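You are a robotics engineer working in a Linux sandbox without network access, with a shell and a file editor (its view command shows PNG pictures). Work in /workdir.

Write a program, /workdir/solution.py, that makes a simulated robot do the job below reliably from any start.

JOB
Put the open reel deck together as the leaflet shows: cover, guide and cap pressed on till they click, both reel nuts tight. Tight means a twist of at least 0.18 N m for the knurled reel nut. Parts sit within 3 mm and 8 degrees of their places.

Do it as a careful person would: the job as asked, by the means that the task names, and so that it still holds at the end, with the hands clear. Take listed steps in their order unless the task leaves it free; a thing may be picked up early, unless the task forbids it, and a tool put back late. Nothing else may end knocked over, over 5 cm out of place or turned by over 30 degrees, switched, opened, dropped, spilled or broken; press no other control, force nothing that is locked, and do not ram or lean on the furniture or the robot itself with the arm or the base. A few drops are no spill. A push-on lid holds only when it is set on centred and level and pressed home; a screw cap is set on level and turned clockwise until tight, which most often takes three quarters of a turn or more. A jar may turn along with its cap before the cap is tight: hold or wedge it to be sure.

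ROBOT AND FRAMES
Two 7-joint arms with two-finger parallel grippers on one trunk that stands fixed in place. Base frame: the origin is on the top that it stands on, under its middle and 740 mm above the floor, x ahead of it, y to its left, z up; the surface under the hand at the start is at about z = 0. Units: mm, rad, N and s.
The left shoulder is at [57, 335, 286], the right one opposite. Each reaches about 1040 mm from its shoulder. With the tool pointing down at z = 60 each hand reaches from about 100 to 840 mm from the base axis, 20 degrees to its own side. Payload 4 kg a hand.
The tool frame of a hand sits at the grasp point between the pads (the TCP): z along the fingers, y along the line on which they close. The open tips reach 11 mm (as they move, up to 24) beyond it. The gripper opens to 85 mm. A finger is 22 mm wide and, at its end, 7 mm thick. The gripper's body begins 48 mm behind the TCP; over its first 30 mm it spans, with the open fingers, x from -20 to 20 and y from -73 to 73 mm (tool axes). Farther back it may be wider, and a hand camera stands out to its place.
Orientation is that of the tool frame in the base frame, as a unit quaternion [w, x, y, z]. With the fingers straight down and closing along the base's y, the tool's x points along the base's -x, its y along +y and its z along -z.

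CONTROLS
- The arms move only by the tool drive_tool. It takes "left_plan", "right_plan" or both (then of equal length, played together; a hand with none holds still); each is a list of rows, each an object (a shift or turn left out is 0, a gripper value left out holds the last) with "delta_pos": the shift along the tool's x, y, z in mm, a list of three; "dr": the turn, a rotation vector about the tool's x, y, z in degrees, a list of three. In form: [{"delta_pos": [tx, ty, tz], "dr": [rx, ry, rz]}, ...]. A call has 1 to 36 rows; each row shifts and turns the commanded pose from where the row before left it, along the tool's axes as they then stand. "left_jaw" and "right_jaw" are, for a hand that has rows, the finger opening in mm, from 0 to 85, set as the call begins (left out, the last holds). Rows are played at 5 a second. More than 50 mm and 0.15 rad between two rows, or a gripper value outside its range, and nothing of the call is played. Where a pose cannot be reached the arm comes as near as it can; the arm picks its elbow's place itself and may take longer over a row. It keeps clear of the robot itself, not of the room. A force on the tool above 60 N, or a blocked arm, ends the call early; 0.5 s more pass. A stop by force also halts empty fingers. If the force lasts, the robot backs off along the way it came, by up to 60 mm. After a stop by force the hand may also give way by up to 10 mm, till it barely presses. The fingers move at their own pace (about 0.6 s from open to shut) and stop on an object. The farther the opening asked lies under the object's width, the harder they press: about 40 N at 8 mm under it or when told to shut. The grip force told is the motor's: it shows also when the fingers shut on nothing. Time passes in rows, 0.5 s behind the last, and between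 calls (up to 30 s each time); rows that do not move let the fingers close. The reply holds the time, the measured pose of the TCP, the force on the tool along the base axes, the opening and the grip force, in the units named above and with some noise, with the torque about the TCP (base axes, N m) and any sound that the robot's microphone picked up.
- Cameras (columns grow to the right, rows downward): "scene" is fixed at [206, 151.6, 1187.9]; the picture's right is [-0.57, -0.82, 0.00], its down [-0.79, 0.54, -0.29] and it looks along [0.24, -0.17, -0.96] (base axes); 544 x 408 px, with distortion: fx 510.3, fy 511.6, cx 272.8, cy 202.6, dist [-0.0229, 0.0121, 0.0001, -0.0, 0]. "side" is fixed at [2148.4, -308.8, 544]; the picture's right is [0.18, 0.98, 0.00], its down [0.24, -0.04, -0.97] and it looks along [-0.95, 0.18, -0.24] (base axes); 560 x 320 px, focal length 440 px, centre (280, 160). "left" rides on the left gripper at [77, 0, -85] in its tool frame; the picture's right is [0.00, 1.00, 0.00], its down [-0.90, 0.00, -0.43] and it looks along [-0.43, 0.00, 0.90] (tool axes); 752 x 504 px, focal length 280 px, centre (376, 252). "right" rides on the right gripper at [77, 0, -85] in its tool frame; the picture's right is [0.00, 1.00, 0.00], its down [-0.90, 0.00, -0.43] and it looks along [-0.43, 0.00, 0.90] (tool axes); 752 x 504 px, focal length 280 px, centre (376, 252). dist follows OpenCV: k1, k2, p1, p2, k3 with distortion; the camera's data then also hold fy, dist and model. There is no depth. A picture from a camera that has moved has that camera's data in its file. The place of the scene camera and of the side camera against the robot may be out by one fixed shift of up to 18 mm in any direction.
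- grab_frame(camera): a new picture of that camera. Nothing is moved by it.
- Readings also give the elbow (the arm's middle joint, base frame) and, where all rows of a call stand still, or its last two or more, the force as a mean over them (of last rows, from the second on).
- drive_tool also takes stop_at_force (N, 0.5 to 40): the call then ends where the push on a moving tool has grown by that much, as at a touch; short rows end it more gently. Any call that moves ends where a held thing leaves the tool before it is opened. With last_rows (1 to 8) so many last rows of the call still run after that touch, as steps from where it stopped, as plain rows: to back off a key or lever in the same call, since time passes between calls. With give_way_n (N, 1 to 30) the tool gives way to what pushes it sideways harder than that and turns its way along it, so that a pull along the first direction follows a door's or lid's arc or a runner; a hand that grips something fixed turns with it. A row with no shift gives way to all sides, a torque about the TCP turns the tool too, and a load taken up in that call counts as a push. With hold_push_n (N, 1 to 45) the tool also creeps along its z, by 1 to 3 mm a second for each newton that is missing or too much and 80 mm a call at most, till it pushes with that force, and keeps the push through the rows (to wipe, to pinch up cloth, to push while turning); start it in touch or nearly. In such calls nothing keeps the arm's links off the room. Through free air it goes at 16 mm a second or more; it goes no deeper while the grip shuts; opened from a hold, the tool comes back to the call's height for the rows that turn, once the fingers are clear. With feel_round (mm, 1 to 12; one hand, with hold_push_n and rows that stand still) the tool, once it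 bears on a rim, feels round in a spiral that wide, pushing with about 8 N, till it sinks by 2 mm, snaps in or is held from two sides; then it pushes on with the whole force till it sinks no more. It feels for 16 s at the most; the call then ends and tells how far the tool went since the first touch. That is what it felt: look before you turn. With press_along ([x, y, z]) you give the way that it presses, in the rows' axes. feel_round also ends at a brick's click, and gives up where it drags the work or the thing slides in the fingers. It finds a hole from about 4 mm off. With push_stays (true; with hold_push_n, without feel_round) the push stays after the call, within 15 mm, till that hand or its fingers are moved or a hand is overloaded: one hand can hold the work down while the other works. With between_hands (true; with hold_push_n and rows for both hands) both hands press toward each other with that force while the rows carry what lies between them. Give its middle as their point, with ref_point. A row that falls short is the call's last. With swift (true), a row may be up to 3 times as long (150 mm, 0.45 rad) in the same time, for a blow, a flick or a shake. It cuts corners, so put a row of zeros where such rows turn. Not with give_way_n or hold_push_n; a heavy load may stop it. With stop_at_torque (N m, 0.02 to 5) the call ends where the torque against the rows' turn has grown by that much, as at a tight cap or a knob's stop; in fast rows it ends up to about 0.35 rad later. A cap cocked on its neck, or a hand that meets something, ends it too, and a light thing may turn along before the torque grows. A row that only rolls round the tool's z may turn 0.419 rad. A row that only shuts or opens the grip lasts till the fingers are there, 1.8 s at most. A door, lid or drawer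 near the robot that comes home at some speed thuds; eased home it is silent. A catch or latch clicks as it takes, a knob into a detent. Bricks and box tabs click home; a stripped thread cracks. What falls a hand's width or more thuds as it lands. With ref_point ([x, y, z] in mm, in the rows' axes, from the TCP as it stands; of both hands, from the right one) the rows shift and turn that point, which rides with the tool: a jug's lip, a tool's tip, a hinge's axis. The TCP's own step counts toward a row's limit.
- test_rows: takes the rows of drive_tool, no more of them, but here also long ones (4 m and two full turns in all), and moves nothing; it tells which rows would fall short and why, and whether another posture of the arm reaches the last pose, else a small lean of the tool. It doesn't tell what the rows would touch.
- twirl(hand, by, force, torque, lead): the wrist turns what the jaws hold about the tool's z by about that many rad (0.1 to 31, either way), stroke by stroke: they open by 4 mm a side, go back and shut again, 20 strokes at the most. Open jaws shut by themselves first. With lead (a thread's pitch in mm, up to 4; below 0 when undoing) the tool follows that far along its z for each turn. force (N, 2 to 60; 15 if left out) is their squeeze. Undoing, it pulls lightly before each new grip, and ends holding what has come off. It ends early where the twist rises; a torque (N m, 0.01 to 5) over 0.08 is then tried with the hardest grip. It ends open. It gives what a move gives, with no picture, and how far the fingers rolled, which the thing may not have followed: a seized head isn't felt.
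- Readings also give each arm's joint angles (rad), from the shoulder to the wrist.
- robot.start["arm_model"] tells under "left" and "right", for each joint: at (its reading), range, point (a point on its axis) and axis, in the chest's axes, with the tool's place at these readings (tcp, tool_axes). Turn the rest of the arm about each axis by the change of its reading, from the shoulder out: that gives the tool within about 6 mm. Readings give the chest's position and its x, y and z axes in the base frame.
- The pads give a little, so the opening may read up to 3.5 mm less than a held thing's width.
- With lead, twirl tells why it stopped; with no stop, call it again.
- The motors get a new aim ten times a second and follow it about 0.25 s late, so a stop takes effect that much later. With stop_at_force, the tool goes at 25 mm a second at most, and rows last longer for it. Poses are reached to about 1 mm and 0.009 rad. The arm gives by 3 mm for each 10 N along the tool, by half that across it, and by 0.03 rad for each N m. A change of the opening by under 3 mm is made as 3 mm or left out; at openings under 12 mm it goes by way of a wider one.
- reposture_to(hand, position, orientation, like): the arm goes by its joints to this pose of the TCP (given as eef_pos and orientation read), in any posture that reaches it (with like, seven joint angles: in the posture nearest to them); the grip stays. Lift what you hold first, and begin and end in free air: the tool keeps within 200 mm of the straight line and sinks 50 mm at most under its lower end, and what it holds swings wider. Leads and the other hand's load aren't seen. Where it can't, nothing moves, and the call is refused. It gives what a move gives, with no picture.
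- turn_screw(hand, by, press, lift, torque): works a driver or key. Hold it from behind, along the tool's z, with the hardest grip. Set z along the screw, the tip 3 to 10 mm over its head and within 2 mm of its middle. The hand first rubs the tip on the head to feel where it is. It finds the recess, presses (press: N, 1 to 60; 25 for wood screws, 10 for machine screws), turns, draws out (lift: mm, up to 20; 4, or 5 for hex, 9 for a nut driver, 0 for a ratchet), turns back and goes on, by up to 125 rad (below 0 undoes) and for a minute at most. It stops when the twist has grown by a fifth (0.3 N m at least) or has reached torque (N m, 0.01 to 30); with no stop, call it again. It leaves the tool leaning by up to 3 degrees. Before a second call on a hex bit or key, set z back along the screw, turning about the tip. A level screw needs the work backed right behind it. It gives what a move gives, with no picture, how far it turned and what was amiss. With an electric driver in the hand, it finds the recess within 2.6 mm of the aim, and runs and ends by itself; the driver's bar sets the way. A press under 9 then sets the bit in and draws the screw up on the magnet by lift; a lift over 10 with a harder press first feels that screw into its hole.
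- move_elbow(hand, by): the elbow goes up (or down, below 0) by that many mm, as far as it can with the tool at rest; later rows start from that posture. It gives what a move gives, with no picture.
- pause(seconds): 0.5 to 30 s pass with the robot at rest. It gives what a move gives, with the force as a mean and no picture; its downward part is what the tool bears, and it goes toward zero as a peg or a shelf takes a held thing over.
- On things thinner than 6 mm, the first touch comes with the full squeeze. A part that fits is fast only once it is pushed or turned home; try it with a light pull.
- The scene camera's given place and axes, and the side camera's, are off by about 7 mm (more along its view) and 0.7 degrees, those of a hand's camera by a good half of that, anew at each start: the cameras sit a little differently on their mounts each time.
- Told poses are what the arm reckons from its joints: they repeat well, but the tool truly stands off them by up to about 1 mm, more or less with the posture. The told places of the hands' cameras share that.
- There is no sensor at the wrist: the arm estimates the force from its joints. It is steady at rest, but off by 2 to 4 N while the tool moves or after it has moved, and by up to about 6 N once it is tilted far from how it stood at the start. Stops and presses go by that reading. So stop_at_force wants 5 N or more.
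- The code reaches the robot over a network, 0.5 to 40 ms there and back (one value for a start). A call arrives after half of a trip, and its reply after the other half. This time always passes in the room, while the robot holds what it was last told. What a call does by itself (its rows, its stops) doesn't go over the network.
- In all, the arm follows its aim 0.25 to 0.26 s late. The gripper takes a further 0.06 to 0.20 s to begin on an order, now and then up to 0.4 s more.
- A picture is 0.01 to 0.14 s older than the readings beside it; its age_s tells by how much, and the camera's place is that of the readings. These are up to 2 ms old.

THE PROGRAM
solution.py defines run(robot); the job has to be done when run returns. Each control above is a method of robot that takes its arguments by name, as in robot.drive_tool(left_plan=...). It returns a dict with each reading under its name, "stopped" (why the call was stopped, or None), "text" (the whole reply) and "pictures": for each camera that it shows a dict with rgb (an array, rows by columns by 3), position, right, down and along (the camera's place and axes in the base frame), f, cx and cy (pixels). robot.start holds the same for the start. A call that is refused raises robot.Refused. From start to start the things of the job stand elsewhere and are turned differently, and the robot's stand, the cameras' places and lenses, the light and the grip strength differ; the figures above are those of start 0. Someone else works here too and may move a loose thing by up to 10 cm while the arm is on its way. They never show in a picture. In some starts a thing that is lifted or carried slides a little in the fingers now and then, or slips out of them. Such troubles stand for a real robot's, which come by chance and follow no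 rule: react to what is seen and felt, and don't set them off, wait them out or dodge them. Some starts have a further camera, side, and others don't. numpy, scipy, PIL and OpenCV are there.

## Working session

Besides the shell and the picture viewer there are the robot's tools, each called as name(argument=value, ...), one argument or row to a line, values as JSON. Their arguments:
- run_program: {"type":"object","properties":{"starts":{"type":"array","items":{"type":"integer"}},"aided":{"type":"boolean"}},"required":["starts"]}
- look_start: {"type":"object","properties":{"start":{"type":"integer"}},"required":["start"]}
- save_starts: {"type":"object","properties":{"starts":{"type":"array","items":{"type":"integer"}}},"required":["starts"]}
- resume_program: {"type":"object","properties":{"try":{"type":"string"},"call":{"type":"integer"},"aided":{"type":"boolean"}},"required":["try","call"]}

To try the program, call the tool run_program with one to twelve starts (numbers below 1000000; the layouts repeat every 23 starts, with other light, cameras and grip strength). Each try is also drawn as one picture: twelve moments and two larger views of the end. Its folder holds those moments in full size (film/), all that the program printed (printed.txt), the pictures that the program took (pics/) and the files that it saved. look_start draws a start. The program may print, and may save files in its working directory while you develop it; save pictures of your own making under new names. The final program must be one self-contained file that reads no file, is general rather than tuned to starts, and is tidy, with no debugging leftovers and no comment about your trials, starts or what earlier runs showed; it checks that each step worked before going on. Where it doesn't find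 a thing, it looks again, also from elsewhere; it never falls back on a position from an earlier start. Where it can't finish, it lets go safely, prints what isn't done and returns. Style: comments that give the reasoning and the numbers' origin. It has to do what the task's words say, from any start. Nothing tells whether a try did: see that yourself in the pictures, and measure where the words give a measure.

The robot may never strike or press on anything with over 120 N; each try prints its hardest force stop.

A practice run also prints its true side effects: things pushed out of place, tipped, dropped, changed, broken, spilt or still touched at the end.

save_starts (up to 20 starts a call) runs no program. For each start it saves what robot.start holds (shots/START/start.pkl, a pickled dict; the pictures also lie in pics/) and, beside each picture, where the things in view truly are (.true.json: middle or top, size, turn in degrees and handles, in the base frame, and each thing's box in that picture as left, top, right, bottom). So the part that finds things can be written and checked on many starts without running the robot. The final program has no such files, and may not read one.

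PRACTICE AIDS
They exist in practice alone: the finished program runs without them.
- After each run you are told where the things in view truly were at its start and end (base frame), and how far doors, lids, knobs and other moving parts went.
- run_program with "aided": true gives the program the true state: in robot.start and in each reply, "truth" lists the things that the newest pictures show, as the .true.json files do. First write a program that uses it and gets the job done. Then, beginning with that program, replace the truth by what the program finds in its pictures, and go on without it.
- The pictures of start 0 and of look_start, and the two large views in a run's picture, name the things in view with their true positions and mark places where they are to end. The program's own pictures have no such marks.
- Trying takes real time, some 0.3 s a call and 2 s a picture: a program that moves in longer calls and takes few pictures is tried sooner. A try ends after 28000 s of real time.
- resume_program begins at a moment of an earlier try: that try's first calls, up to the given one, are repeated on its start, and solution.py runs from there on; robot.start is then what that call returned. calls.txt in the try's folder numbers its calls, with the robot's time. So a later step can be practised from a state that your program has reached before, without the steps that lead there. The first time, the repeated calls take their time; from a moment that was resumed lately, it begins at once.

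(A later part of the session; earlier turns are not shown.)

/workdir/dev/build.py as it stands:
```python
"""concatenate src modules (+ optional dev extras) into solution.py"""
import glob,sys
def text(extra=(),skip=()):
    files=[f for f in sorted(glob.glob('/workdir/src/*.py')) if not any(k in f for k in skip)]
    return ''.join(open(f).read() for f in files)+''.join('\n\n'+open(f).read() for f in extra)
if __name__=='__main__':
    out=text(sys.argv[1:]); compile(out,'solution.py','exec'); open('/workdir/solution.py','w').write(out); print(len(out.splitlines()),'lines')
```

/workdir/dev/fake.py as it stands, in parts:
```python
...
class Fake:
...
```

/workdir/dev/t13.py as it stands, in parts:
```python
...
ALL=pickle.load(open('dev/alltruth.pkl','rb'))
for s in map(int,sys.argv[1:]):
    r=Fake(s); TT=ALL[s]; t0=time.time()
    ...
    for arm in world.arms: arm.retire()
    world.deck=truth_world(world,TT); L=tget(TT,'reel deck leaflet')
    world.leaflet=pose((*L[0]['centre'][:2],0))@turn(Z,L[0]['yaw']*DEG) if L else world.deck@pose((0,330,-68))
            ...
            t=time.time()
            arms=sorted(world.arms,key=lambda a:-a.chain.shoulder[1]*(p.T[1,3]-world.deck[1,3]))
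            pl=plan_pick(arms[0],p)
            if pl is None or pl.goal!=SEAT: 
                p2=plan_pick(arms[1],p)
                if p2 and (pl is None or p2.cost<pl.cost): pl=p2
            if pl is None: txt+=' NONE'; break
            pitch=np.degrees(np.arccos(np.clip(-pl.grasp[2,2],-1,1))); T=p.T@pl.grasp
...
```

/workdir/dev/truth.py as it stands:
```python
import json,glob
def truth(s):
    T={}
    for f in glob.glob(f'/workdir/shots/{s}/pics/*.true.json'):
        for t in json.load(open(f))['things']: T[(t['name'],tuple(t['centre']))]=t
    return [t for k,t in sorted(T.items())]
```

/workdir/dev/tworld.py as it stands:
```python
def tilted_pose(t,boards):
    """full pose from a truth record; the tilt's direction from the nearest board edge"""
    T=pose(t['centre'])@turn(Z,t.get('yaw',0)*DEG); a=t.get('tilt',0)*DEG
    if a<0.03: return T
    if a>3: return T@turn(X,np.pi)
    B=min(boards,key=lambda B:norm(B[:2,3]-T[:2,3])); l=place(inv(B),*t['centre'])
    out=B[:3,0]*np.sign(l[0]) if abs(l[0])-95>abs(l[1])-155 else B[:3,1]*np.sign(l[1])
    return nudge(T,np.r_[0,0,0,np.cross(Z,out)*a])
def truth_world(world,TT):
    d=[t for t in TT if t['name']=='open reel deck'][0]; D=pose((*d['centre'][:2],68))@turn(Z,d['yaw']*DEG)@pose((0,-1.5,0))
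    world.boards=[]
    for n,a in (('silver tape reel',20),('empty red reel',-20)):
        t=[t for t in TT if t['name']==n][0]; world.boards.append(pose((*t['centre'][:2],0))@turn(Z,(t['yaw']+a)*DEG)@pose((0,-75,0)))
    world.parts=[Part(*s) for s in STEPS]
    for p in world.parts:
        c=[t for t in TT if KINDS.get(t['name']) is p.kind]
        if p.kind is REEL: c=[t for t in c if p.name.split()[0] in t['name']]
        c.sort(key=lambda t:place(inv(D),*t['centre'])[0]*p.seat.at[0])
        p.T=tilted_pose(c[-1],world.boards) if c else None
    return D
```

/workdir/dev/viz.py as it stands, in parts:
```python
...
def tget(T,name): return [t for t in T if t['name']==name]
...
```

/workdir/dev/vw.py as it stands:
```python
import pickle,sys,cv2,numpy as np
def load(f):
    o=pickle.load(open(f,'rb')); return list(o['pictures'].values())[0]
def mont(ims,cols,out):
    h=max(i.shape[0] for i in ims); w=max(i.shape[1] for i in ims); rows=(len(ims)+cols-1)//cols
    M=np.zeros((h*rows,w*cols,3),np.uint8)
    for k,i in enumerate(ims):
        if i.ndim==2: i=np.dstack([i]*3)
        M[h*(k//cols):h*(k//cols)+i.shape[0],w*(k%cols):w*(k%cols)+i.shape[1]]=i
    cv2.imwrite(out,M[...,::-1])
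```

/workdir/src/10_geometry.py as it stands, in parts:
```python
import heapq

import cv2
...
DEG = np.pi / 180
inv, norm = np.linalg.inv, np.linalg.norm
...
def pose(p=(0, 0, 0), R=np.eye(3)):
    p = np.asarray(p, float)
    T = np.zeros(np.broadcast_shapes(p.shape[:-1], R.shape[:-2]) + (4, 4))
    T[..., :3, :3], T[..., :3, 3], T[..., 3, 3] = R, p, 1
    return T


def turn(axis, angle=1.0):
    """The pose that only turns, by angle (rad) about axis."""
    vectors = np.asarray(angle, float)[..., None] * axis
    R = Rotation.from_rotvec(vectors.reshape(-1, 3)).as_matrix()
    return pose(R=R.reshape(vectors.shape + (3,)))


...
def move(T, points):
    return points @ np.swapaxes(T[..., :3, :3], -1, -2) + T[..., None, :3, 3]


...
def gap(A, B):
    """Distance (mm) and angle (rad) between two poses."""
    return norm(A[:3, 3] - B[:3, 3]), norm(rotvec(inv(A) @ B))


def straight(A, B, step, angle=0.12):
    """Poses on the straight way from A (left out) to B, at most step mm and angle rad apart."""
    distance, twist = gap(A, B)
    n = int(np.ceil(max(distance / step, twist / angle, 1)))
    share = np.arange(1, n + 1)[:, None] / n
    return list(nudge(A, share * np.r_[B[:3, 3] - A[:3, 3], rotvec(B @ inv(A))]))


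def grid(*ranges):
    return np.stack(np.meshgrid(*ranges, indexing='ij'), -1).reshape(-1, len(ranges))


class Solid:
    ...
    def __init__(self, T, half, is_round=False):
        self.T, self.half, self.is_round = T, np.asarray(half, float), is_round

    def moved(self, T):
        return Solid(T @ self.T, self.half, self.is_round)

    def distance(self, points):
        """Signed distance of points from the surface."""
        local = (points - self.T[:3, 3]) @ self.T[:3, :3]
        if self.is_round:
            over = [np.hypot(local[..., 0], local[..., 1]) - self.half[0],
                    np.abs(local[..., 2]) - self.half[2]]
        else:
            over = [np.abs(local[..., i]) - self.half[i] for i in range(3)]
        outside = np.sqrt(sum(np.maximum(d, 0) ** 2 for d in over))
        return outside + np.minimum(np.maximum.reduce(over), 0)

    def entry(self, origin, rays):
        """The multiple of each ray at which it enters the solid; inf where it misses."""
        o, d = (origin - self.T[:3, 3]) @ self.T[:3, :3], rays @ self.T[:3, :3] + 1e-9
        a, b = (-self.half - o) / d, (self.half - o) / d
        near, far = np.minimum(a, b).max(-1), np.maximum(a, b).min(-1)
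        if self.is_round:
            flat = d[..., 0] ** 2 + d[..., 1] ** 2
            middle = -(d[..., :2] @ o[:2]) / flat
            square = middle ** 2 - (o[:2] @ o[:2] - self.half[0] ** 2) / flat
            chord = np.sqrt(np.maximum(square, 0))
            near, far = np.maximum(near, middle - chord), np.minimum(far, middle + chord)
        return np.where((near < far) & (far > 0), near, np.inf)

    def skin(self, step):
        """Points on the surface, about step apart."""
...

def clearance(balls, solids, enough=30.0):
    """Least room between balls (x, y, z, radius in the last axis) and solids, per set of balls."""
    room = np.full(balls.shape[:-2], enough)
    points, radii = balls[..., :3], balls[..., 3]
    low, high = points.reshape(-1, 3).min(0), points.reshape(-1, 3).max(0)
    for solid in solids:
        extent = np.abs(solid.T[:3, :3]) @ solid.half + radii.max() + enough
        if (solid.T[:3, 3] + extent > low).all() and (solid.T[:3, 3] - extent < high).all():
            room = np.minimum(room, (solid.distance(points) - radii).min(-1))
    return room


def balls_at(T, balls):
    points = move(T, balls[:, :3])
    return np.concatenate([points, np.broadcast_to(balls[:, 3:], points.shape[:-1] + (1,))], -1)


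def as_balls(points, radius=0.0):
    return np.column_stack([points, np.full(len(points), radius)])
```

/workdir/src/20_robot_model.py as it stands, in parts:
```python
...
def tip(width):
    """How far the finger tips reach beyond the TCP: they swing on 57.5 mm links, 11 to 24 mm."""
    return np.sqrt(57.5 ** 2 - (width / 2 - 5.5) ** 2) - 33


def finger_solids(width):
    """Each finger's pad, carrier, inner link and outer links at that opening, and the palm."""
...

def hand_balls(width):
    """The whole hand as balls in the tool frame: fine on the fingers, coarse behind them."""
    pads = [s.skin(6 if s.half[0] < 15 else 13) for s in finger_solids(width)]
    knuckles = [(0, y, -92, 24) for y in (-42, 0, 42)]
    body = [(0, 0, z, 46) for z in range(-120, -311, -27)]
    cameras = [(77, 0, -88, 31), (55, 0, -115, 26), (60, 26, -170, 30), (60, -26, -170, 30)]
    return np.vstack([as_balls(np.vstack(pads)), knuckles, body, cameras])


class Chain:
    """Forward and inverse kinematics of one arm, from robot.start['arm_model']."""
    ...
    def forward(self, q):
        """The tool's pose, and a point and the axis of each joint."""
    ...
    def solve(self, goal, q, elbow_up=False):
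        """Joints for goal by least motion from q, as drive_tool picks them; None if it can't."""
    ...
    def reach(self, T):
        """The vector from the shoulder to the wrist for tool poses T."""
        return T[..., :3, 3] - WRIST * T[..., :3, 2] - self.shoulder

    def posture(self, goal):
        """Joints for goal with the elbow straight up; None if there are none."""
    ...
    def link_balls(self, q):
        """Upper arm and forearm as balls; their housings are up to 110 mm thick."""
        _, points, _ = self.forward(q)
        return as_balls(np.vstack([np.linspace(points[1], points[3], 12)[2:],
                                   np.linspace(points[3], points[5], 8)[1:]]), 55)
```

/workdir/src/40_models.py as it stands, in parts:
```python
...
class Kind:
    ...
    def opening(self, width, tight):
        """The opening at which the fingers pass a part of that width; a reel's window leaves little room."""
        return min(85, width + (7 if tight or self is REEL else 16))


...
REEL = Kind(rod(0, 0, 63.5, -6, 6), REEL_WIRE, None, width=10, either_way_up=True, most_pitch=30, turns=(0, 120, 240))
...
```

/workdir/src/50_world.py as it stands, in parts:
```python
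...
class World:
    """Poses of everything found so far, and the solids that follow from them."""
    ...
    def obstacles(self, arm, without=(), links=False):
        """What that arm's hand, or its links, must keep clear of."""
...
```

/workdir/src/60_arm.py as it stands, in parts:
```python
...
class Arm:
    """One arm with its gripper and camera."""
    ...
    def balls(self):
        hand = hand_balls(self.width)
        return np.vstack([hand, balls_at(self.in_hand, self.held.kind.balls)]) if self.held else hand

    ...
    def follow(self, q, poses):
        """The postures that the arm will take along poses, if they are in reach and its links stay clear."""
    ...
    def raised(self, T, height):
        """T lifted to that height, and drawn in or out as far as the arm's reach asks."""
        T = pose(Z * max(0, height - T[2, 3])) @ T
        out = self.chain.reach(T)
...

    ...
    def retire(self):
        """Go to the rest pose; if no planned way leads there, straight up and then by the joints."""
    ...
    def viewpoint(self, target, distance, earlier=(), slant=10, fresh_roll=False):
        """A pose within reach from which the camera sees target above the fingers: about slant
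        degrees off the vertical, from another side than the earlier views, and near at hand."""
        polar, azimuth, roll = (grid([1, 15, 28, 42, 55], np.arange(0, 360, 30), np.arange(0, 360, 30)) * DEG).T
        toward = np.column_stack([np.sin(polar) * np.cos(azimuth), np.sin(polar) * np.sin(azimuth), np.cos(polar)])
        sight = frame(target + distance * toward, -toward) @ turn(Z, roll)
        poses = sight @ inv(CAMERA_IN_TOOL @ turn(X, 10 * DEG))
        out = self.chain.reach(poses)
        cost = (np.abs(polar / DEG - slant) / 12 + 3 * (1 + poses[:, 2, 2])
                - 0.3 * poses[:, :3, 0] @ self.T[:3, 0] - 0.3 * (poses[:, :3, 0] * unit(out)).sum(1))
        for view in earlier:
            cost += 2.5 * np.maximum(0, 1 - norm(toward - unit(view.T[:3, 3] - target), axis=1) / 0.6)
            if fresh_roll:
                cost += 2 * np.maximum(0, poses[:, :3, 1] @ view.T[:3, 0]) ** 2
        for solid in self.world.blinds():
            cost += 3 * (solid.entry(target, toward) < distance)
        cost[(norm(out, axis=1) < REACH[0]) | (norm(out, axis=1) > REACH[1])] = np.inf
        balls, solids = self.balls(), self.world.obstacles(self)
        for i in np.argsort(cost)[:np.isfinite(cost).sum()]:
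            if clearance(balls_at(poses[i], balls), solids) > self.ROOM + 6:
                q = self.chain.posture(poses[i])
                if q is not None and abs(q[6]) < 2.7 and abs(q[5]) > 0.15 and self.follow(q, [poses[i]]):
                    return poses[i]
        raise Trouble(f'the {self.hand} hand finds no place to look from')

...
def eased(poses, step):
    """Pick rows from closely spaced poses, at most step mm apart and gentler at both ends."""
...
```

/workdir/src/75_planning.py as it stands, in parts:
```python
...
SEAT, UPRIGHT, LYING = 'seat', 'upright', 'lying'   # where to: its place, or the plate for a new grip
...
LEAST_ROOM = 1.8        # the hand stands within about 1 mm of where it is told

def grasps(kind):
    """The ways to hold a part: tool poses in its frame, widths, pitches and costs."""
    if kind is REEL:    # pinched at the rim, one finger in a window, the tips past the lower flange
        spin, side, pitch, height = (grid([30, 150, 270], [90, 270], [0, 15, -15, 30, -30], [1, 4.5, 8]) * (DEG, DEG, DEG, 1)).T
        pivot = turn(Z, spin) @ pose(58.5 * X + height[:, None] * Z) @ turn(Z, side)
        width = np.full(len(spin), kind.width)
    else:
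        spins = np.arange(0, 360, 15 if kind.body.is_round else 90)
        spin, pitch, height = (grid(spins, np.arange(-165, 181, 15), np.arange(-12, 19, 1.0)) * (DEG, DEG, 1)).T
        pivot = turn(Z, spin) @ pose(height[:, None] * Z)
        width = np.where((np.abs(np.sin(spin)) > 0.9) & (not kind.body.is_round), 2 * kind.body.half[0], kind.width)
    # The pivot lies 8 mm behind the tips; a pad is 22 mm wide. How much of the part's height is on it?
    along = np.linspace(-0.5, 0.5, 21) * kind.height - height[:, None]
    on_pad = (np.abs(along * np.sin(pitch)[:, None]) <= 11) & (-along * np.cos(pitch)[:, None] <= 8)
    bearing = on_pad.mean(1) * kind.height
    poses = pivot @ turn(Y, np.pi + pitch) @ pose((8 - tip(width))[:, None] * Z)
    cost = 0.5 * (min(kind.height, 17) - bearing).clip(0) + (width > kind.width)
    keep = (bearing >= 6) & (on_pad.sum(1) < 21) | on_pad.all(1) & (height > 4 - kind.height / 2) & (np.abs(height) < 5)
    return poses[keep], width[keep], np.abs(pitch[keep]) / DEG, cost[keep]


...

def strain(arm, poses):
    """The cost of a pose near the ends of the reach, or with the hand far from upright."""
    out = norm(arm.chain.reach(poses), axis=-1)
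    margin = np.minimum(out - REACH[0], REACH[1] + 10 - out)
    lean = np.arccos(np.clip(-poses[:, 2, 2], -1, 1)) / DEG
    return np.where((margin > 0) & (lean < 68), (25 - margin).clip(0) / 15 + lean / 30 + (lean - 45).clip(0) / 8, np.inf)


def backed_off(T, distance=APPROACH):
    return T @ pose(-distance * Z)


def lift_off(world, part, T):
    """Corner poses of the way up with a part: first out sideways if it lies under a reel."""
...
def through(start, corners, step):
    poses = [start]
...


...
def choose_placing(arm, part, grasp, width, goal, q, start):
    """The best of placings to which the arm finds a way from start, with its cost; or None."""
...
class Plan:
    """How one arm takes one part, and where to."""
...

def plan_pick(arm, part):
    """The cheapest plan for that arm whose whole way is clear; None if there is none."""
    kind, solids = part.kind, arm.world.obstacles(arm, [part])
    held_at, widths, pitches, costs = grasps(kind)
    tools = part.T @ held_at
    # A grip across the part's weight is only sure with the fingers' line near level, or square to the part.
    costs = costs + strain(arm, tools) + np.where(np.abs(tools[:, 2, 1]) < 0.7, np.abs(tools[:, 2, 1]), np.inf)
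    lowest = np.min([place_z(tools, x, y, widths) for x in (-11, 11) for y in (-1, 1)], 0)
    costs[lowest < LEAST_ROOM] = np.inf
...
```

```bash
cd /workdir && python3 - <<'EOF'
p='/workdir/src/10_geometry.py'; s=open(p).read()
a=s.index('def clearance('); b=s.index('def balls_at')
s=s[:a]+'''def clearance(balls, solids, enough=16.0):
    """Least room between balls (x, y, z, radius in the last axis) and solids, per set of balls;
    room beyond enough isn't measured."""
    sets = balls.reshape(-1, *balls.shape[-2:])
    x, y, z, radii = np.ascontiguousarray(np.moveaxis(sets, -1, 0), np.float32)
    low = np.stack([(c - radii).min(1) for c in (x, y, z)], 1) - enough
    high = np.stack([(c + radii).max(1) for c in (x, y, z)], 1) + enough
    room = np.full(len(sets), float(enough))
    for solid in solids:
        near = np.flatnonzero(((solid.high > low) & (solid.low < high)).all(1))
        if len(near):
            room[near] = np.minimum(room[near], (solid.distance(x[near], y[near], z[near]) - radii[near]).min(1))
    return room.reshape(balls.shape[:-2])


'''+s[b:]
a=s.index('    def distance(self, points)'); b=s.index('    def entry(')
s=s[:a]+'''    def distance(self, x, y, z):
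        """Signed distance of points from the surface."""
        local = [a * x + b * y + c * z + d for a, b, c, d in self.inward]
        half = self.half.tolist()
        if self.is_round:
            over = [np.sqrt(local[0] ** 2 + local[1] ** 2) - half[0], np.abs(local[2]) - half[2]]
        else:
            over = [np.abs(c) - h for c, h in zip(local, half)]
        return np.sqrt(sum(np.maximum(d, 0) ** 2 for d in over)) + np.minimum(functools.reduce(np.maximum, over), 0)

'''+s[b:]
s=s.replace('''        self.T, self.half, self.is_round = T, np.asarray(half, float), is_round
''','''        self.T, self.half, self.is_round = T, np.asarray(half, float), is_round
        extent = np.abs(T[:3, :3]) @ self.half
        self.low, self.high, self.inward = T[:3, 3] - extent, T[:3, 3] + extent, inv(T)[:3].tolist()
''')
s=s.replace('import heapq\n','import functools\nimport heapq\n')
open(p,'w').write(s)
p='/workdir/src/20_robot_model.py'; s=open(p).read()
s=s.replace('def hand_balls(width):','@functools.lru_cache(None)\ndef hand_balls(width):')
open(p,'w').write(s)
p='/workdir/src/60_arm.py'; s=open(p).read()
s=s.replace("hand = hand_balls(self.width)","hand = hand_balls(round(self.width))")
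s=s.replace("if clearance(balls_at(poses[i], balls), solids) > self.ROOM + 6:","if clearance(balls_at(poses[i], balls), solids, 30) > self.ROOM + 6:")
open(p,'w').write(s)
EOF
cat > dev/dbgroute.py <<'EOF'
def dbg_route(self, goal, q=None, start=None, balls=None, solids=None):
    q, start = (self.q, self.aim) if q is None else (q, start)
    balls = self.balls() if balls is None else balls
    solids = solids or self.world.obstacles(self)
    ends = clearance(balls_at(np.array([start, goal]), balls), solids); step=22
    print('route',start[:3,3],start[:3,2],'->',goal[:3,3],goal[:3,2],'ends',ends,'q',q)
    for height in (0, 120, 160, 210, 280, 350):
        a, b = self.raised(start, height), self.raised(goal, height)
        up = self.follow(q, straight(start, a, step)); far = self.chain.posture(b)
        if up is None or far is None: print('  ',height,'up',up is None,'far',far is None, a[:3,3]); continue
        n = int(np.abs(far - up[-1]).max() / 0.05) + 2
        across = [self.chain.forward(q)[0] for q in np.linspace(up[-1], far, n)[1:-1]]
        fine = [start]
        for T in [a, *across, b, goal]: fine += straight(fine[-1], T, 8, 0.04)
        fine = np.array(fine)
        away = [norm(fine[:, :3, 3] - T[:3, 3], axis=1) for T in (start, goal)]
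        need = np.minimum(self.ROOM, np.minimum(*(e - 0.7 + 0.1 * d for e, d in zip(ends, away))))
        c=clearance(balls_at(fine,balls),solids)-need
        if c.min()<0:
            i=c.argmin(); j=np.argmin([clearance(balls_at(fine[i],balls),[s]) for s in solids]); print('  ',height,'hit',c.min().round(1),i,len(c),fine[i][:3,3],'solid',solids[j].T[:3,3],solids[j].half); continue
        qq=q; ok=True
        for T in eased(fine,step):
            q2=self.chain.solve(T,qq)
            if q2 is None: print('  ',height,'ik fails',T[:3,3],qq); ok=False; break
            qq=q2; c=clearance(self.chain.link_balls(qq),self.world.obstacles(self,links=True))
            if c<4: print('  ',height,'links',c,T[:3,3],qq); ok=False; break
        if ok: print('  ',height,'ok'); return
EOF
cat > dev/t14.py <<'EOF'
src=open('/workdir/dev/t13.py').read()
i=src.index('for s in map'); exec(src[:i]); exec(open('/workdir/dev/dbgroute.py').read())
_r=Arm.route; N=[0]
def route(self,*a,**k):
    o=_r(self,*a,**k)
    if o is None:
        N[0]+=1
        if N[0]%15==1 and N[0]<100: dbg_route(self,*a,**k)
    return o
Arm.route=route
exec(src[i:])
EOF
python3 dev/t14.py 11
```

```text
route [ 204.   -245.     80.98] [ 0.  0. -1.] -> [382.1  -19.49 160.48] [-0.  0. -1.] ends [14.8 16. ] q [ 0.98  1.01 -0.75  1.22  0.68  1.16  1.3 ]
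   0 hit -6.0 49 74 [337.61 -87.44 129.32] solid [382.1  -19.49  90.  ] [63.5 63.5  6. ]
   120 hit -3.5 5 78 [ 204. -245.  120.] solid [  96.57 -353.19  491.81] [ 65.    65.   240.38]
   160 hit -7.4 10 82 [ 204. -245.  160.] solid [  96.57 -353.19  491.81] [ 65.    65.   240.38]
   210 hit -11.5 17 95 [ 204. -245.  210.] solid [  96.57 -353.19  491.81] [ 65.    65.   240.38]
   280 hit -15.7 25 110 [ 204. -245.  280.] solid [  96.57 -353.19  491.81] [ 65.    65.   240.38]
   350 hit -17.2 34 127 [ 203.81 -244.24  350.  ] solid [  96.57 -353.19  491.81] [ 65.    65.   240.38]
route [ 204.   -245.     80.98] [ 0.  0. -1.] -> [382.1  -19.49 160.48] [-0.  0. -1.] ends [ 7.8 16. ] q [ 1.02  0.99 -0.66  1.22  0.61  1.13  0.82]
   0 hit -3.8 45 74 [333.9  -98.01 128.28] solid [382.1  -19.49  90.  ] [63.5 63.5  6. ]
   120 hit -3.2 5 77 [ 204. -245.  120.] solid [  59.83 -330.01  175.  ] [ 52.  52. 175.]
   160 hit -10.9 10 82 [ 204. -245.  160.] solid [  96.57 -353.19  491.81] [ 65.    65.   240.38]
   210 hit -17.1 17 93 [ 204. -245.  210.] solid [  96.57 -353.19  491.81] [ 65.    65.   240.38]
   280 hit -24.3 25 107 [ 204. -245.  280.] solid [  96.57 -353.19  491.81] [ 65.    65.   240.38]
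   350 hit -29.2 34 123 [ 203.81 -244.24  350.  ] solid [  96.57 -353.19  491.81] [ 65.    65.   240.38]
11 cover l15/15 c7 | roller l0/0 c1 | guide r15/15 c4 | cap r15/15 c4 | platter r0/0 c1 | platter l15/15 c4 | reel r0/0 c-0 | reel l0/0 c-0 | nut l0/0 c1 t4 | nut l0/0 c1 [7s]
```

```bash
cd /workdir && python3 - <<'EOF'
p='/workdir/src/75_planning.py'; s=open(p).read()
a=s.index('def grasps('); b=s.index('def strain(')
s=s[:a]+'''@functools.lru_cache(None)
def grasps(kind):
    """The ways to hold a part: tool poses in its frame, widths, pitches (degrees) and costs.
    Each turns about a pivot on the pads, 8 mm behind the tips, which lies at some height on the
    part's axis or up to 8 mm aside of it."""
    if kind is REEL:    # pinched at the rim, with one finger in a window
        spin, side, pitch, height = grid([30, 150, 270], [90, 270], np.arange(-30, 31, 15), [1, 3, 5, 7]).T
        aside, width = 0 * spin, np.full(len(spin), kind.width)
        pivot = turn(Z, spin * DEG) @ pose(58.5 * X + height[:, None] * Z) @ turn(Z, side * DEG)
    else:
        spins = np.arange(0, 360, 15 if kind.body.is_round else 90)
        spin, pitch, height, aside = grid(spins, np.arange(-165, 181, 15), np.arange(-12, 19, 1.5), np.arange(-8, 9, 4)).T
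        pivot = turn(Z, spin * DEG) @ pose(aside[:, None] * X + height[:, None] * Z)
        width = np.where((spin % 180 > 0) & (not kind.body.is_round), 2 * kind.body.half[0], kind.width)
    # How much of the part's height bears on a pad (22 by 38 mm), 1.5 mm or more inside its edges?
    up, sin, cos = np.linspace(-0.5, 0.5, 25)[:, None] * kind.height - height, np.sin(pitch * DEG), np.cos(pitch * DEG)
    across, deep = aside * cos + up * sin, aside * sin - up * cos
    bearing = ((np.abs(across) <= 9.5) & (deep <= 6.5) & (deep >= -28)).mean(0) * kind.height
    cost = 0.5 * (min(kind.height, 16) - bearing).clip(0) + np.abs(aside) / 4 + (width > kind.width)
    keep = (bearing >= 5.5) & (deep.mean(0) > -11) & (aside * sin >= 0) & (np.abs(across.mean(0)) < 8.5)
    poses = pivot @ turn(Y, np.pi + pitch * DEG) @ pose((8 - tip(width))[:, None] * Z)
    return poses[keep], width[keep], np.abs(pitch[keep]), cost[keep]


@functools.lru_cache(None)
def jaw_balls(width, opening):
    """The hand at that opening, and its pads once more as they are when shut on width."""
    return np.vstack([hand_balls(opening), *(as_balls(pad.skin(8)) for pad in finger_solids(width)[0:5:4])])


def crowding(poses, balls, solids):
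    """The cost of the hand's nearness to things: inf where it would touch. What the tips stand
    just above is harmless, so the cost is taken with the hand 4 mm higher."""
    cost, free = np.full(len(poses), np.inf), np.arange(len(poses))
    for some in (balls[::7], balls):
        free = free[clearance(balls_at(poses[free], some), solids, 3) > LEAST_ROOM]
    cost[free] = 0.8 * (6 - clearance(balls_at(pose(4 * Z) @ poses[free], balls), solids, 6))
    return cost


'''+s[b:]
a=s.index('def plan_pick(')
s=s[:a]+'''def options(arm, part, solids):
    """Yields the plans whose grasp is clear, the cheapest first; clearances are dear, so they are
    measured batch by batch as their turn comes."""
    kind = part.kind
    held_at, widths, pitches, costs = grasps(kind)
    tools = part.T @ held_at
    slope = np.abs(tools[:, 2, 1])      # of the fingers' line
    corners = np.stack([np.column_stack([x + 0 * widths, y * widths / 2, tip(widths)]) for x in (-11, 11) for y in (-1, 1)], 1)
    floor = move(part.T, kind.balls[:, :3])[:, 2].min() if kind is not REEL else 0
    costs = costs + strain(arm, tools) + slope
    costs[(slope > 0.7) | (move(tools, corners)[..., 2].min(1) < floor + 1)] = np.inf
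    waiting = []
    for goal, extra in ((SEAT, np.where(pitches <= kind.most_pitch, pitches / 15, np.inf)),
                        (UPRIGHT, np.where((pitches <= 60) & (kind is not REEL), 8 + pitches / 30, np.inf)),
                        (LYING, np.where((pitches > 60) & (pitches <= 150), 16 + pitches / 30, np.inf))):
        waiting += [Plan(arm, held_at[i], widths[i], kind.opening(widths[i], tight), goal, costs[i] + extra[i] + 1.5 * tight)
                    for i in np.flatnonzero(np.isfinite(costs + extra)) for tight in (False, True)]
    waiting.sort(key=lambda plan: plan.cost)
    ready = []
    while waiting or ready:
        if ready and (not waiting or ready[0].cost <= waiting[0].cost):
            yield ready.pop(0)
            continue
        batch, waiting = waiting[:150], waiting[150:]
        for jaws in {(plan.width, plan.opening) for plan in batch}:
            alike = [plan for plan in batch if (plan.width, plan.opening) == jaws]
            for plan, cost in zip(alike, crowding(part.T @ [p.grasp for p in alike], jaw_balls(*jaws), solids)):
                plan.cost += cost
        ready = sorted(ready + [plan for plan in batch if np.isfinite(plan.cost)], key=lambda plan: plan.cost)


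def plan_pick(arm, part):
    """The cheapest plan for that arm whose whole way is clear; None if there is none."""
    solids, failed = arm.world.obstacles(arm, [part]), []
    for plan in options(arm, part, solids):
        T, hand = part.T @ plan.grasp, jaw_balls(plan.width, plan.opening)
        if any(goal == plan.goal and gap(T, other)[1] < 0.01 for goal, other in failed):
            continue
        inward, outward = straight(backed_off(T), T, 10), through(T, lift_off(arm.world, part, T), 10)
        if not np.isfinite(crowding(np.array(inward + outward), hand, solids)).all():
            continue
        route = arm.route(backed_off(T), balls=hand) if arm.chain.posture(T) is not None else None
        postures = route and arm.follow(arm.q, route + inward + outward)
        if postures and choose_placing(arm, part, plan.grasp, plan.width, plan.goal, postures[-1], outward[-1]):
            return plan
        failed.append((plan.goal, T))
    return None
'''
open(p,'w').write(s)
p='/workdir/src/10_geometry.py'; s=open(p).read(); s=s.replace('import heapq\n',''); open(p,'w').write(s)
p='/workdir/dev/t13.py'; s=open(p).read()
s=s.replace("if pl is None or pl.goal!=SEAT: ","if pl is None: ")
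s=s.replace("            arms=sorted(world.arms,key=lambda a:-a.chain.shoulder[1]*(p.T[1,3]-world.deck[1,3]))","            arms=sorted(world.arms,key=lambda a:-a.chain.shoulder[1]*(p.T[1,3]-world.deck[1,3])) if k==0 else sorted(world.arms,key=lambda a:a is not pl.arm)")
open(p,'w').write(s)
EOF
(python3 dev/t13.py 0 1 2 3 4 5 6 7 8 9 10 11 > /tmp/a.txt 2>&1 & python3 dev/t13.py 12 13 14 15 16 17 18 19 20 21 22 > /tmp/b.txt 2>&1; wait; cat /tmp/a.txt /tmp/b.txt)
```

```text
0 cover l15/15 c3 | roller l30/30 c7 | guide r30/30 c7 | cap r15/15 c6 | platter l0/0 c6 (noplace) | platter l30/13 c6 | reel r0/0 c0 | reel l0/0 c0 | nut r0/0 c3 | nut l0/0 c1 [3s]
1 cover l45/42U c14 l0/0 c1 | roller l0/0 c3 | guide r15/15 c4 | cap r0/0 c2 | platter r45/33 c7 | platter l0/0 c4 | reel r30/30 c3 | reel l0/0 c0 | nut r45/45U c14 r0/0 c2 | nut l30/30U c13 l0/0 c1 [3s]
2 cover l30/30U c10 l0/0 c0 | roller l0/0 c2 | guide r15/15 c4 | cap r30/30 c6 | platter r0/0 c2 | platter l30/30 c6 | reel r0/0 c1 | reel l0/0 c0 | nut r0/0 c1 | nut l0/0 c3 [2s]
3 cover l45/45U c11 l0/0 c1 | roller l0/38 c4 | guide r0/0 c1 | cap r0/0 c4 | platter r0/0 c4 | platter l0/0 c2 | reel r0/0 c0 | reel l0/0 c0 | nut r0/0 c1 | nut l15/15U c12 l0/0 c2 [2s]
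4 cover l0/0 c1 | roller l0/0 c2 | guide r0/0 c1 | cap r0/0 c2 | platter r45/34 c7 | platter l30/20 c6 | reel r0/0 c0 | reel l0/0 c0 | nut r0/0 c1 | nut l45/45U c14 l0/0 c1 [3s]
5 cover l0/12 c2 | roller l30/30 c6 | guide r0/0 c1 | cap r30/30 c6 | platter r15/15 c5 | platter l15/15 c5 | reel r0/0 c0 | reel l0/0 c0 | nut r0/26 c2 | nut l0/0 c3 [2s]
6 cover l0/0 c3 | roller l15/15 c5 | guide r105/15L c21 r90/0L c20 r90/0L c20 r90/0L c20 | cap r0/0 c2 | platter r0/0 c2 | platter l15/15 c5 | reel r0/0 c0 | reel l0/0 c0 | nut r0/0 c1 | nut l30/30U c13 l0/0 c2 [3s]
7 cover l0/0 c1 | roller l15/15 c5 | guide NONE | cap l0/0 c2 | platter r0/0 c2 | platter l15/7 c4 | reel r0/0 c0 | reel l0/0 c0 | nut r0/30 c3 | nut l15/15U c12 l0/0 c1 [2s]
8 cover l0/13 c3 | roller l15/15 c5 | guide r0/0 c1 | cap r0/0 c2 | platter r15/15 c5 | platter l15/15 c5 | reel r0/0 c0 | reel l0/0 c0 | nut r0/0 c1 | nut l0/0 c1 [2s]
9 cover l30/16U c10 l0/0 c0 | roller l0/0 c2 | guide r15/15 c4 | cap r0/0 c2 | platter r30/30 c8 | platter l0/0 c2 | reel r0/0 c0 | reel l0/0 c0 | nut r30/15U c13 r0/0 c2 | nut l0/0 c1 [2s]
10 cover l45/34U c12 l0/0 c1 | roller l0/0 c2 | guide r90/4L c19 r90/0L c19 r90/0L c19 r90/0L c19 | cap r0/0 c2 | platter l0/0 c4 | platter l0/0 c2 | reel r0/0 c0 | reel l0/0 c0 | nut r0/0 c1 | nut l15/15U c12 l0/0 c1 [3s]
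11 cover l15/15 c6 | roller l0/0 c2 | guide r15/15 c4 | cap r15/15 c4 | platter r0/0 c2 | platter l15/15 c5 | reel r0/0 c0 | reel l0/0 c0 | nut r30/30U c13 r0/0 c2 | nut l0/0 c1 [2s]
12 cover NONE | roller l0/0 c3 | guide r0/0 c2 | cap l0/0 c2 (noplace) | platter r45/40 c10 | platter l30/30 c6 | reel r0/0 c0 | reel l0/0 c0 | nut r0/0 c1 | nut l15/15U c12 l0/0 c2 [3s]
13 cover l0/0 c0 | roller l0/0 c3 | guide r0/0 c1 | cap r0/0 c2 | platter NONE | platter l0/0 c3 | reel r30/30 c3 | reel l0/0 c0 | nut r15/15U c12 r0/0 c2 | nut l30/30U c13 l0/0 c2 [2s]
14 cover l0/0 c0 | roller l0/0 c4 | guide r30/30 c6 | cap NONE | platter r15/11 c5 | platter l15/15 c6 | reel r0/0 c0 | reel l0/0 c0 | nut r0/27 c4 | nut l15/15U c12 l0/0 c1 [2s]
15 cover r0/0 c3 (noplace) | roller l30/20 c6 | guide r15/15 c4 | cap r30/30 c6 | platter r15/15 c5 | platter l15/4 c4 | reel r0/0 c0 | reel l0/0 c0 | nut r0/0 c5 | nut l45/45U c14 l0/0 c1 [2s]
16 cover l30/30U c11 l0/0 c0 | roller l30/30 c6 | guide r0/0 c1 | cap r0/0 c2 | platter l0/0 c2 (noplace) | platter l0/0 c4 | reel r0/0 c0 | reel l0/0 c0 | nut r15/15U c12 r0/0 c2 | nut l0/0 c2 [2s]
17 cover r75/66L c25 r75/15L c19 r75/15L c19 r75/15L c19 | roller l0/0 c2 | guide r0/0 c1 | roller cap ? | platter r0/0 c2 | platter l15/15 c5 | reel r0/0 c0 | reel l0/0 c0 | nut r0/0 c1 | nut l0/0 c1 [2s]
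18 cover NONE | roller l15/15 c5 | guide r90/6L c19 r90/0L c19 r90/0L c19 r90/0L c19 | cap r15/15 c5 | platter l0/0 c2 (noplace) | platter l15/15 c5 | reel r0/0 c0 | reel l0/0 c0 | nut r30/30U c13 r0/0 c2 | nut l0/0 c1 [2s]
19 cover l45/45U c12 l0/0 c1 | roller l15/15 c5 | guide r0/0 c2 | cap r0/0 c2 | platter l0/0 c3 (noplace) | platter l0/0 c3 | reel r0/0 c0 | reel l0/0 c0 | nut r15/15U c12 r0/0 c2 | nut l0/0 c1 [2s]
20 cover l0/12 c0 | roller l0/0 c2 | guide r90/6L c19 r90/0L c19 r90/0L c19 r90/0L c19 | cap r15/15 c5 | platter r0/0 c2 | platter l15/14 c10 | reel r0/0 c0 | reel l0/0 c0 | nut r15/15U c12 r0/0 c2 | nut l30/30U c13 l0/0 c1 [5s]
21 cover l0/0 c3 | roller l15/15 c5 | guide r0/0 c1 | cap r15/15 c4 | platter r45/35 c7 | platter l15/15 c5 | reel r0/0 c0 | reel l0/0 c0 | nut r0/0 c1 | nut l30/30U c15 l0/0 c2 [2s]
22 cover NONE | roller l30/30 c7 | guide r90/1L c19 r90/0L c19 r90/0L c19 r90/0L c19 | cap l15/15 c4 | platter r30/20 c6 | platter l15/7 c4 | reel r0/0 c0 | reel l0/0 c0 | nut r0/0 c1 | nut l0/0 c2 [4s]
```

```bash
cd /workdir && python3 - <<'EOF'
p='/workdir/src/75_planning.py'; s=open(p).read()
s=s.replace('''    waiting = []
    for goal, extra in ((SEAT, np.where(pitches <= kind.most_pitch, pitches / 15, np.inf)),
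                        (UPRIGHT, np.where((pitches <= 60) & (kind is not REEL), 8 + pitches / 30, np.inf)),
''','''    stands = move(held_at, corners)[..., 2].min(1) > 2 - kind.height / 2     # the tips end above its foot
    waiting = []
    for goal, extra in ((SEAT, np.where((pitches <= kind.most_pitch) & (stands | (kind is REEL)), pitches / 15, np.inf)),
                        (UPRIGHT, np.where((pitches <= 60) & stands & (kind is not REEL), 8 + pitches / 30, np.inf)),
''')
s=s.replace("if any(goal == plan.goal and gap(T, other)[1] < 0.01 for goal, other in failed):","if any(goal == plan.goal and np.less(gap(T, other), (3.5, 0.01)).all() for goal, other in failed):")
open(p,'w').write(s)
EOF
(python3 dev/t13.py 6 7 10 12 13 > /tmp/a.txt 2>&1 & python3 dev/t13.py 14 17 18 20 22 > /tmp/b.txt 2>&1; wait; cat /tmp/a.txt /tmp/b.txt); python3 - <<'EOF'
import pickle
A=pickle.load(open('/workdir/dev/alltruth.pkl','rb'))
for s in (12,17,18,22): print(s,[t for t in A[s] if 'cover' in t['name'] or 'board' in t['name']])
EOF
```

```text
6 cover l0/0 c3 | roller l15/15 c5 | guide r105/15L c21 r90/0L c20 r90/0L c20 r90/0L c20 | cap r0/0 c3 | platter r0/0 c3 | platter l15/15 c5 | reel r0/0 c0 | reel l0/0 c0 | nut r0/0 c2 | nut l30/30U c13 l0/0 c2 [4s]
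7 cover l0/0 c1 | roller l15/15 c5 | guide NONE | cap l0/0 c2 | platter r0/0 c3 | platter l15/7 c5 | reel r0/0 c0 | reel l0/0 c0 | nut r0/30 c3 | nut l15/15U c12 l0/0 c2 [2s]
10 cover l45/34U c12 l0/0 c1 | roller l0/0 c3 | guide r90/4L c19 r90/0L c19 r90/0L c19 r90/0L c19 | cap r0/0 c2 | platter l0/0 c5 | platter l0/0 c3 | reel r0/0 c0 | reel l0/0 c0 | nut r0/0 c2 | nut l15/15U c12 l0/0 c2 [3s]
12 cover NONE | roller l0/0 c3 | guide r0/0 c2 | cap l0/0 c2 (noplace) | platter r45/40 c10 | platter l30/30 c6 | reel r0/0 c0 | reel l0/0 c0 | nut r0/0 c2 | nut l15/15U c12 l0/0 c3 [2s]
13 cover l0/0 c0 | roller l0/0 c4 | guide r0/0 c1 | cap r0/0 c2 | platter NONE | platter l0/0 c4 | reel r30/30 c3 | reel l0/0 c0 | nut r15/15U c12 r0/0 c3 | nut l30/30U c13 l0/0 c3 [2s]
14 cover l0/0 c0 | roller l0/0 c5 | guide r30/30 c6 | cap NONE | platter r15/14 c5 | platter l15/15 c6 | reel r0/0 c0 | reel l0/0 c0 | nut r0/27 c5 | nut l15/15U c12 l0/0 c2 [2s]
17 cover r75/66L c25 r75/15L c19 r75/15L c19 r75/15L c19 | roller l0/0 c3 | guide r0/0 c1 | roller cap ? | platter r0/0 c3 | platter l15/15 c5 | reel r0/0 c0 | reel l0/0 c0 | nut r0/0 c2 | nut l0/0 c2 [3s]
18 cover NONE | roller l15/15 c5 | guide r90/6L c19 r90/0L c19 r90/0L c19 r90/0L c19 | cap r15/15 c6 | platter l0/0 c3 (noplace) | platter l15/15 c5 | reel r0/0 c0 | reel l0/0 c0 | nut r30/30U c13 r0/0 c2 | nut l0/0 c2 [2s]
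20 cover l0/12 c0 | roller l0/0 c3 | guide r90/6L c19 r45/45 c10 | cap r15/15 c6 | platter r0/0 c3 | platter l15/10 c5 | reel r0/0 c0 | reel l0/0 c0 | nut r0/0 c5 | nut l30/30U c13 l0/0 c2 [3s]
22 cover l30/23U c11 l0/0 c0 | roller l30/30 c7 | guide r90/1L c19 r90/0L c19 r90/0L c19 r90/0L c19 | cap l15/15 c5 | platter r30/16 c6 | platter l15/7 c4 | reel r0/0 c0 | reel l0/0 c0 | nut r0/0 c2 | nut l0/0 c3 [3s]
12 [{'name': 'head cover', 'centre': [633.0, 193.0, 21.0], 'size': [71.0, 35.0, 24.0], 'yaw': 110.0, 'tilt': 0, 'foot_top_z': [9.0, 33.0], 'box': [339, 257, 394, 298]}, {'name': 'reel board', 'centre': [250.0, -226.0, 27.0], 'size': [190.0, 310.0, 54.0], 'yaw': 44.0, 'tilt': 0, 'foot_top_z': [0.0, 54.0], 'box': [0, 0, 15, 37]}, {'name': 'roller board', 'centre': [707.0, 226.0, 27.0], 'size': [190.0, 310.0, 54.0], 'yaw': 45.0, 'tilt': 0, 'foot_top_z': [0.0, 54.0], 'box': [283, 206, 504, 390]}]
17 [{'name': 'head cover', 'centre': [900.0, 190.0, 17.0], 'size': [71.0, 35.0, 24.0], 'yaw': -141.0, 'tilt': 9, 'foot_top_z': [0.0, 35.0], 'box': [335, 376, 373, 410]}, {'name': 'reel board', 'centre': [277.0, -188.0, 27.0], 'size': [190.0, 310.0, 54.0], 'yaw': 38.0, 'tilt': 0, 'foot_top_z': [0.0, 54.0], 'box': [0, 0, 94, 143]}, {'name': 'roller board', 'centre': [707.0, 226.0, 27.0], 'size': [190.0, 310.0, 54.0], 'yaw': 45.0, 'tilt': 0, 'foot_top_z': [0.0, 54.0], 'box': [274, 209, 481, 380]}]
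18 [{'name': 'head cover', 'centre': [759.0, 328.0, 20.0], 'size': [71.0, 35.0, 24.0], 'yaw': 81.0, 'tilt': 13, 'foot_top_z': [0.0, 40.0]}, {'name': 'reel board', 'centre': [278.0, -222.0, 27.0], 'size': [190.0, 310.0, 54.0], 'yaw': 45.0, 'tilt': 0, 'foot_top_z': [0.0, 54.0]}, {'name': 'roller board', 'centre': [724.0, 219.0, 27.0], 'size': [190.0, 310.0, 54.0], 'yaw': 43.0, 'tilt': 0, 'foot_top_z': [0.0, 54.0]}]
22 [{'name': 'head cover', 'centre': [781.0, 65.0, 19.0], 'size': [71.0, 35.0, 24.0], 'yaw': -92.0, 'tilt': 11, 'foot_top_z': [0.0, 38.0], 'box': [303, 359, 345, 387]}, {'name': 'reel board', 'centre': [266.0, -201.0, 27.0], 'size': [190.0, 310.0, 54.0], 'yaw': 46.0, 'tilt': 0, 'foot_top_z': [0.0, 54.0], 'box': [0, 0, 191, 189]}, {'name': 'roller board', 'centre': [707.0, 226.0, 27.0], 'size': [190.0, 310.0, 54.0], 'yaw': 45.0, 'tilt': 0, 'foot_top_z': [0.0, 54.0], 'box': [317, 248, 493, 405]}]
```

```bash
cd /workdir && cat > dev/t15.py <<'EOF'
src=open('/workdir/dev/t13.py').read()
i=src.index('for s in map'); exec(src[:i]); exec(open('/workdir/dev/dbgroute.py').read())
def setup(s):
    r=Fake(s); TT=ALL[s]
    world=World(); world.arms=[Arm(r,h,world) for h in ('right','left')]
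    for arm in world.arms: arm.retire()
    world.deck=truth_world(world,TT); L=tget(TT,'reel deck leaflet')
    world.leaflet=pose((*L[0]['centre'][:2],0))@turn(Z,L[0]['yaw']*DEG) if L else world.deck@pose((0,330,-68))
    for a in world.arms: a.deck=world.deck
    return world
def why(arm,part,n=12):
    solids=arm.world.obstacles(arm,[part]); k=0
    for plan in options(arm,part,solids):
        T, hand = part.T @ plan.grasp, jaw_balls(plan.width, plan.opening)
        inward, outward = straight(backed_off(T), T, 10), through(T, lift_off(arm.world, part, T), 10)
        c=crowding(np.array(inward + outward), hand, solids); msg=''
        if not np.isfinite(c).all(): msg='way '+str(np.isfinite(c).astype(int))
        elif arm.chain.posture(T) is None: msg='posture'
        else:
            route=arm.route(backed_off(T),balls=hand)
            if not route: msg='route'
            else:
                P=arm.follow(arm.q,route+inward+outward)
                msg='follow' if not P else 'ok' if choose_placing(arm, part, plan.grasp, plan.width, plan.goal, P[-1], outward[-1]) else 'placing'
        print('  ',arm.hand,plan.goal,round(plan.cost,1),'pitch',round(np.degrees(np.arccos(np.clip(-plan.grasp[2,2],-1,1)))),'z',T[:3,2],'w',plan.width,plan.opening,msg); k+=1
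        if k>=n or msg=='ok': break
    if k==0: print('  ',arm.hand,'no options')
if __name__=='__main__' and len(sys.argv)>1:
  for a in sys.argv[1:]:
    s,name=a.split(':'); w=setup(int(s)); p=[p for p in w.parts if name in p.name][0]; print(a,p.T[:3,3],p.T[:3,2])
    for arm in w.arms: why(arm,p,6)
EOF
python3 dev/t15.py 7:guide 12:cover 13:platter 14:cap 17:cover 18:cover 10:guide
```

```text
7:guide [260. -86.  18.] [0. 0. 1.]
   right no options
   left no options
12:cover [633. 193.  21.] [0. 0. 1.]
   right no options
   left no options
13:platter [ 119. -249.   16.] [0. 0. 1.]
   right no options
   left no options
14:cap [ 154. -296.    7.] [ 0.  0. -1.]
   right lying 29.8 pitch 120 z [-0.35  0.79 -0.5 ] w 19.0 26.0 posture
   left lying 25.7 pitch 150 z [-0.29 -0.4  -0.87] w 19.0 35.0 placing
   left lying 26.7 pitch 150 z [-0.18 -0.47 -0.87] w 19.0 35.0 placing
   left lying 26.8 pitch 150 z [-0.18 -0.47 -0.87] w 19.0 26.0 placing
   left lying 27.2 pitch 150 z [-0.29 -0.4  -0.87] w 19.0 26.0 placing
   left lying 27.3 pitch 150 z [-0.39 -0.31 -0.87] w 19.0 35.0 placing
   left lying 28.8 pitch 150 z [-0.39 -0.31 -0.87] w 19.0 26.0 placing
17:cover [900. 190.  17.] [0.11 0.11 0.99]
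   right lying 24.8 pitch 75 z [ 0.71  0.57 -0.41] w 35.0 51.0 ok
   left upright 14.1 pitch 60 z [ 0.61  0.48 -0.63] w 35.0 51.0 route
   left upright 14.1 pitch 60 z [ 0.61  0.48 -0.63] w 35.0 51.0 route
   left upright 14.4 pitch 60 z [ 0.61  0.48 -0.63] w 35.0 51.0 route
   left upright 15.4 pitch 60 z [ 0.61  0.48 -0.63] w 35.0 51.0 route
   left upright 15.6 pitch 60 z [ 0.61  0.48 -0.63] w 35.0 42.0 route
   left upright 15.6 pitch 60 z [ 0.61  0.48 -0.63] w 35.0 42.0 route
18:cover [759. 328.  20.] [0.16 0.15 0.97]
   right no options
   left no options
10:guide [ 350. -147.   12.] [ 0.73  0.68 -0.  ]
   right lying 19.2 pitch 90 z [-0.05  0.05 -1.  ] w 24.0 40.0 ok
   left lying 19.2 pitch 90 z [-0.05  0.05 -1.  ] w 24.0 40.0 ok
```

```bash
cd /workdir && python3 - <<'EOF'
exec(open('/workdir/dev/viz.py').read())
S=pickle.load(open('shots/0/start.pkl','rb')); C=Chain(S,'right'); print(C.limits); print(C.points,C.axes,C.shoulder)
for a in (0,.1,.2,.3,.4,.5,.6,.7,2.2,2.3,2.35,2.4,2.45,2.5,2.55):
    q=np.array([0,.6,0,a,0,1,0]); T=C.forward(q)[0]; print(a,norm(C.reach(T)).round(1),end=' | ')
EOF
```

```text
[[-3.05  3.05]
 [-2.2   2.2 ]
 [-3.05  3.05]
 [ 0.03  2.53]
 [-3.05  3.05]
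 [-2.04  2.04]
 [-3.05  3.05]]
[[  59.93 -330.01  157.5 ]
 [  58.83 -335.31  285.8 ]
 [ 105.43 -351.72  490.4 ]
 [ 150.23 -356.33  696.  ]
 [ 325.65 -247.87  665.2 ]
 [ 416.26 -195.38  649.  ]
 [ 416.16 -195.48  481.5 ]] [[ 0.    0.    1.  ]
 [ 0.21  0.98  0.  ]
 [-0.23  0.05 -0.97]
 [-0.47  0.87  0.15]
 [-0.86 -0.49  0.15]
 [-0.5   0.87 -0.  ]
 [ 0.    0.    1.  ]] [  59.93 -330.01  285.8 ]
0 735.2 | 0.1 734.4 | 0.2 731.7 | 0.3 727.2 | 0.4 720.9 | 0.5 712.9 | 0.6 703.1 | 0.7 691.7 | 2.2 346.8 | 2.3 315.7 | 2.35 300.1 | 2.4 284.4 | 2.45 268.6 | 2.5 253.0 | 2.55 237.3 | 
```

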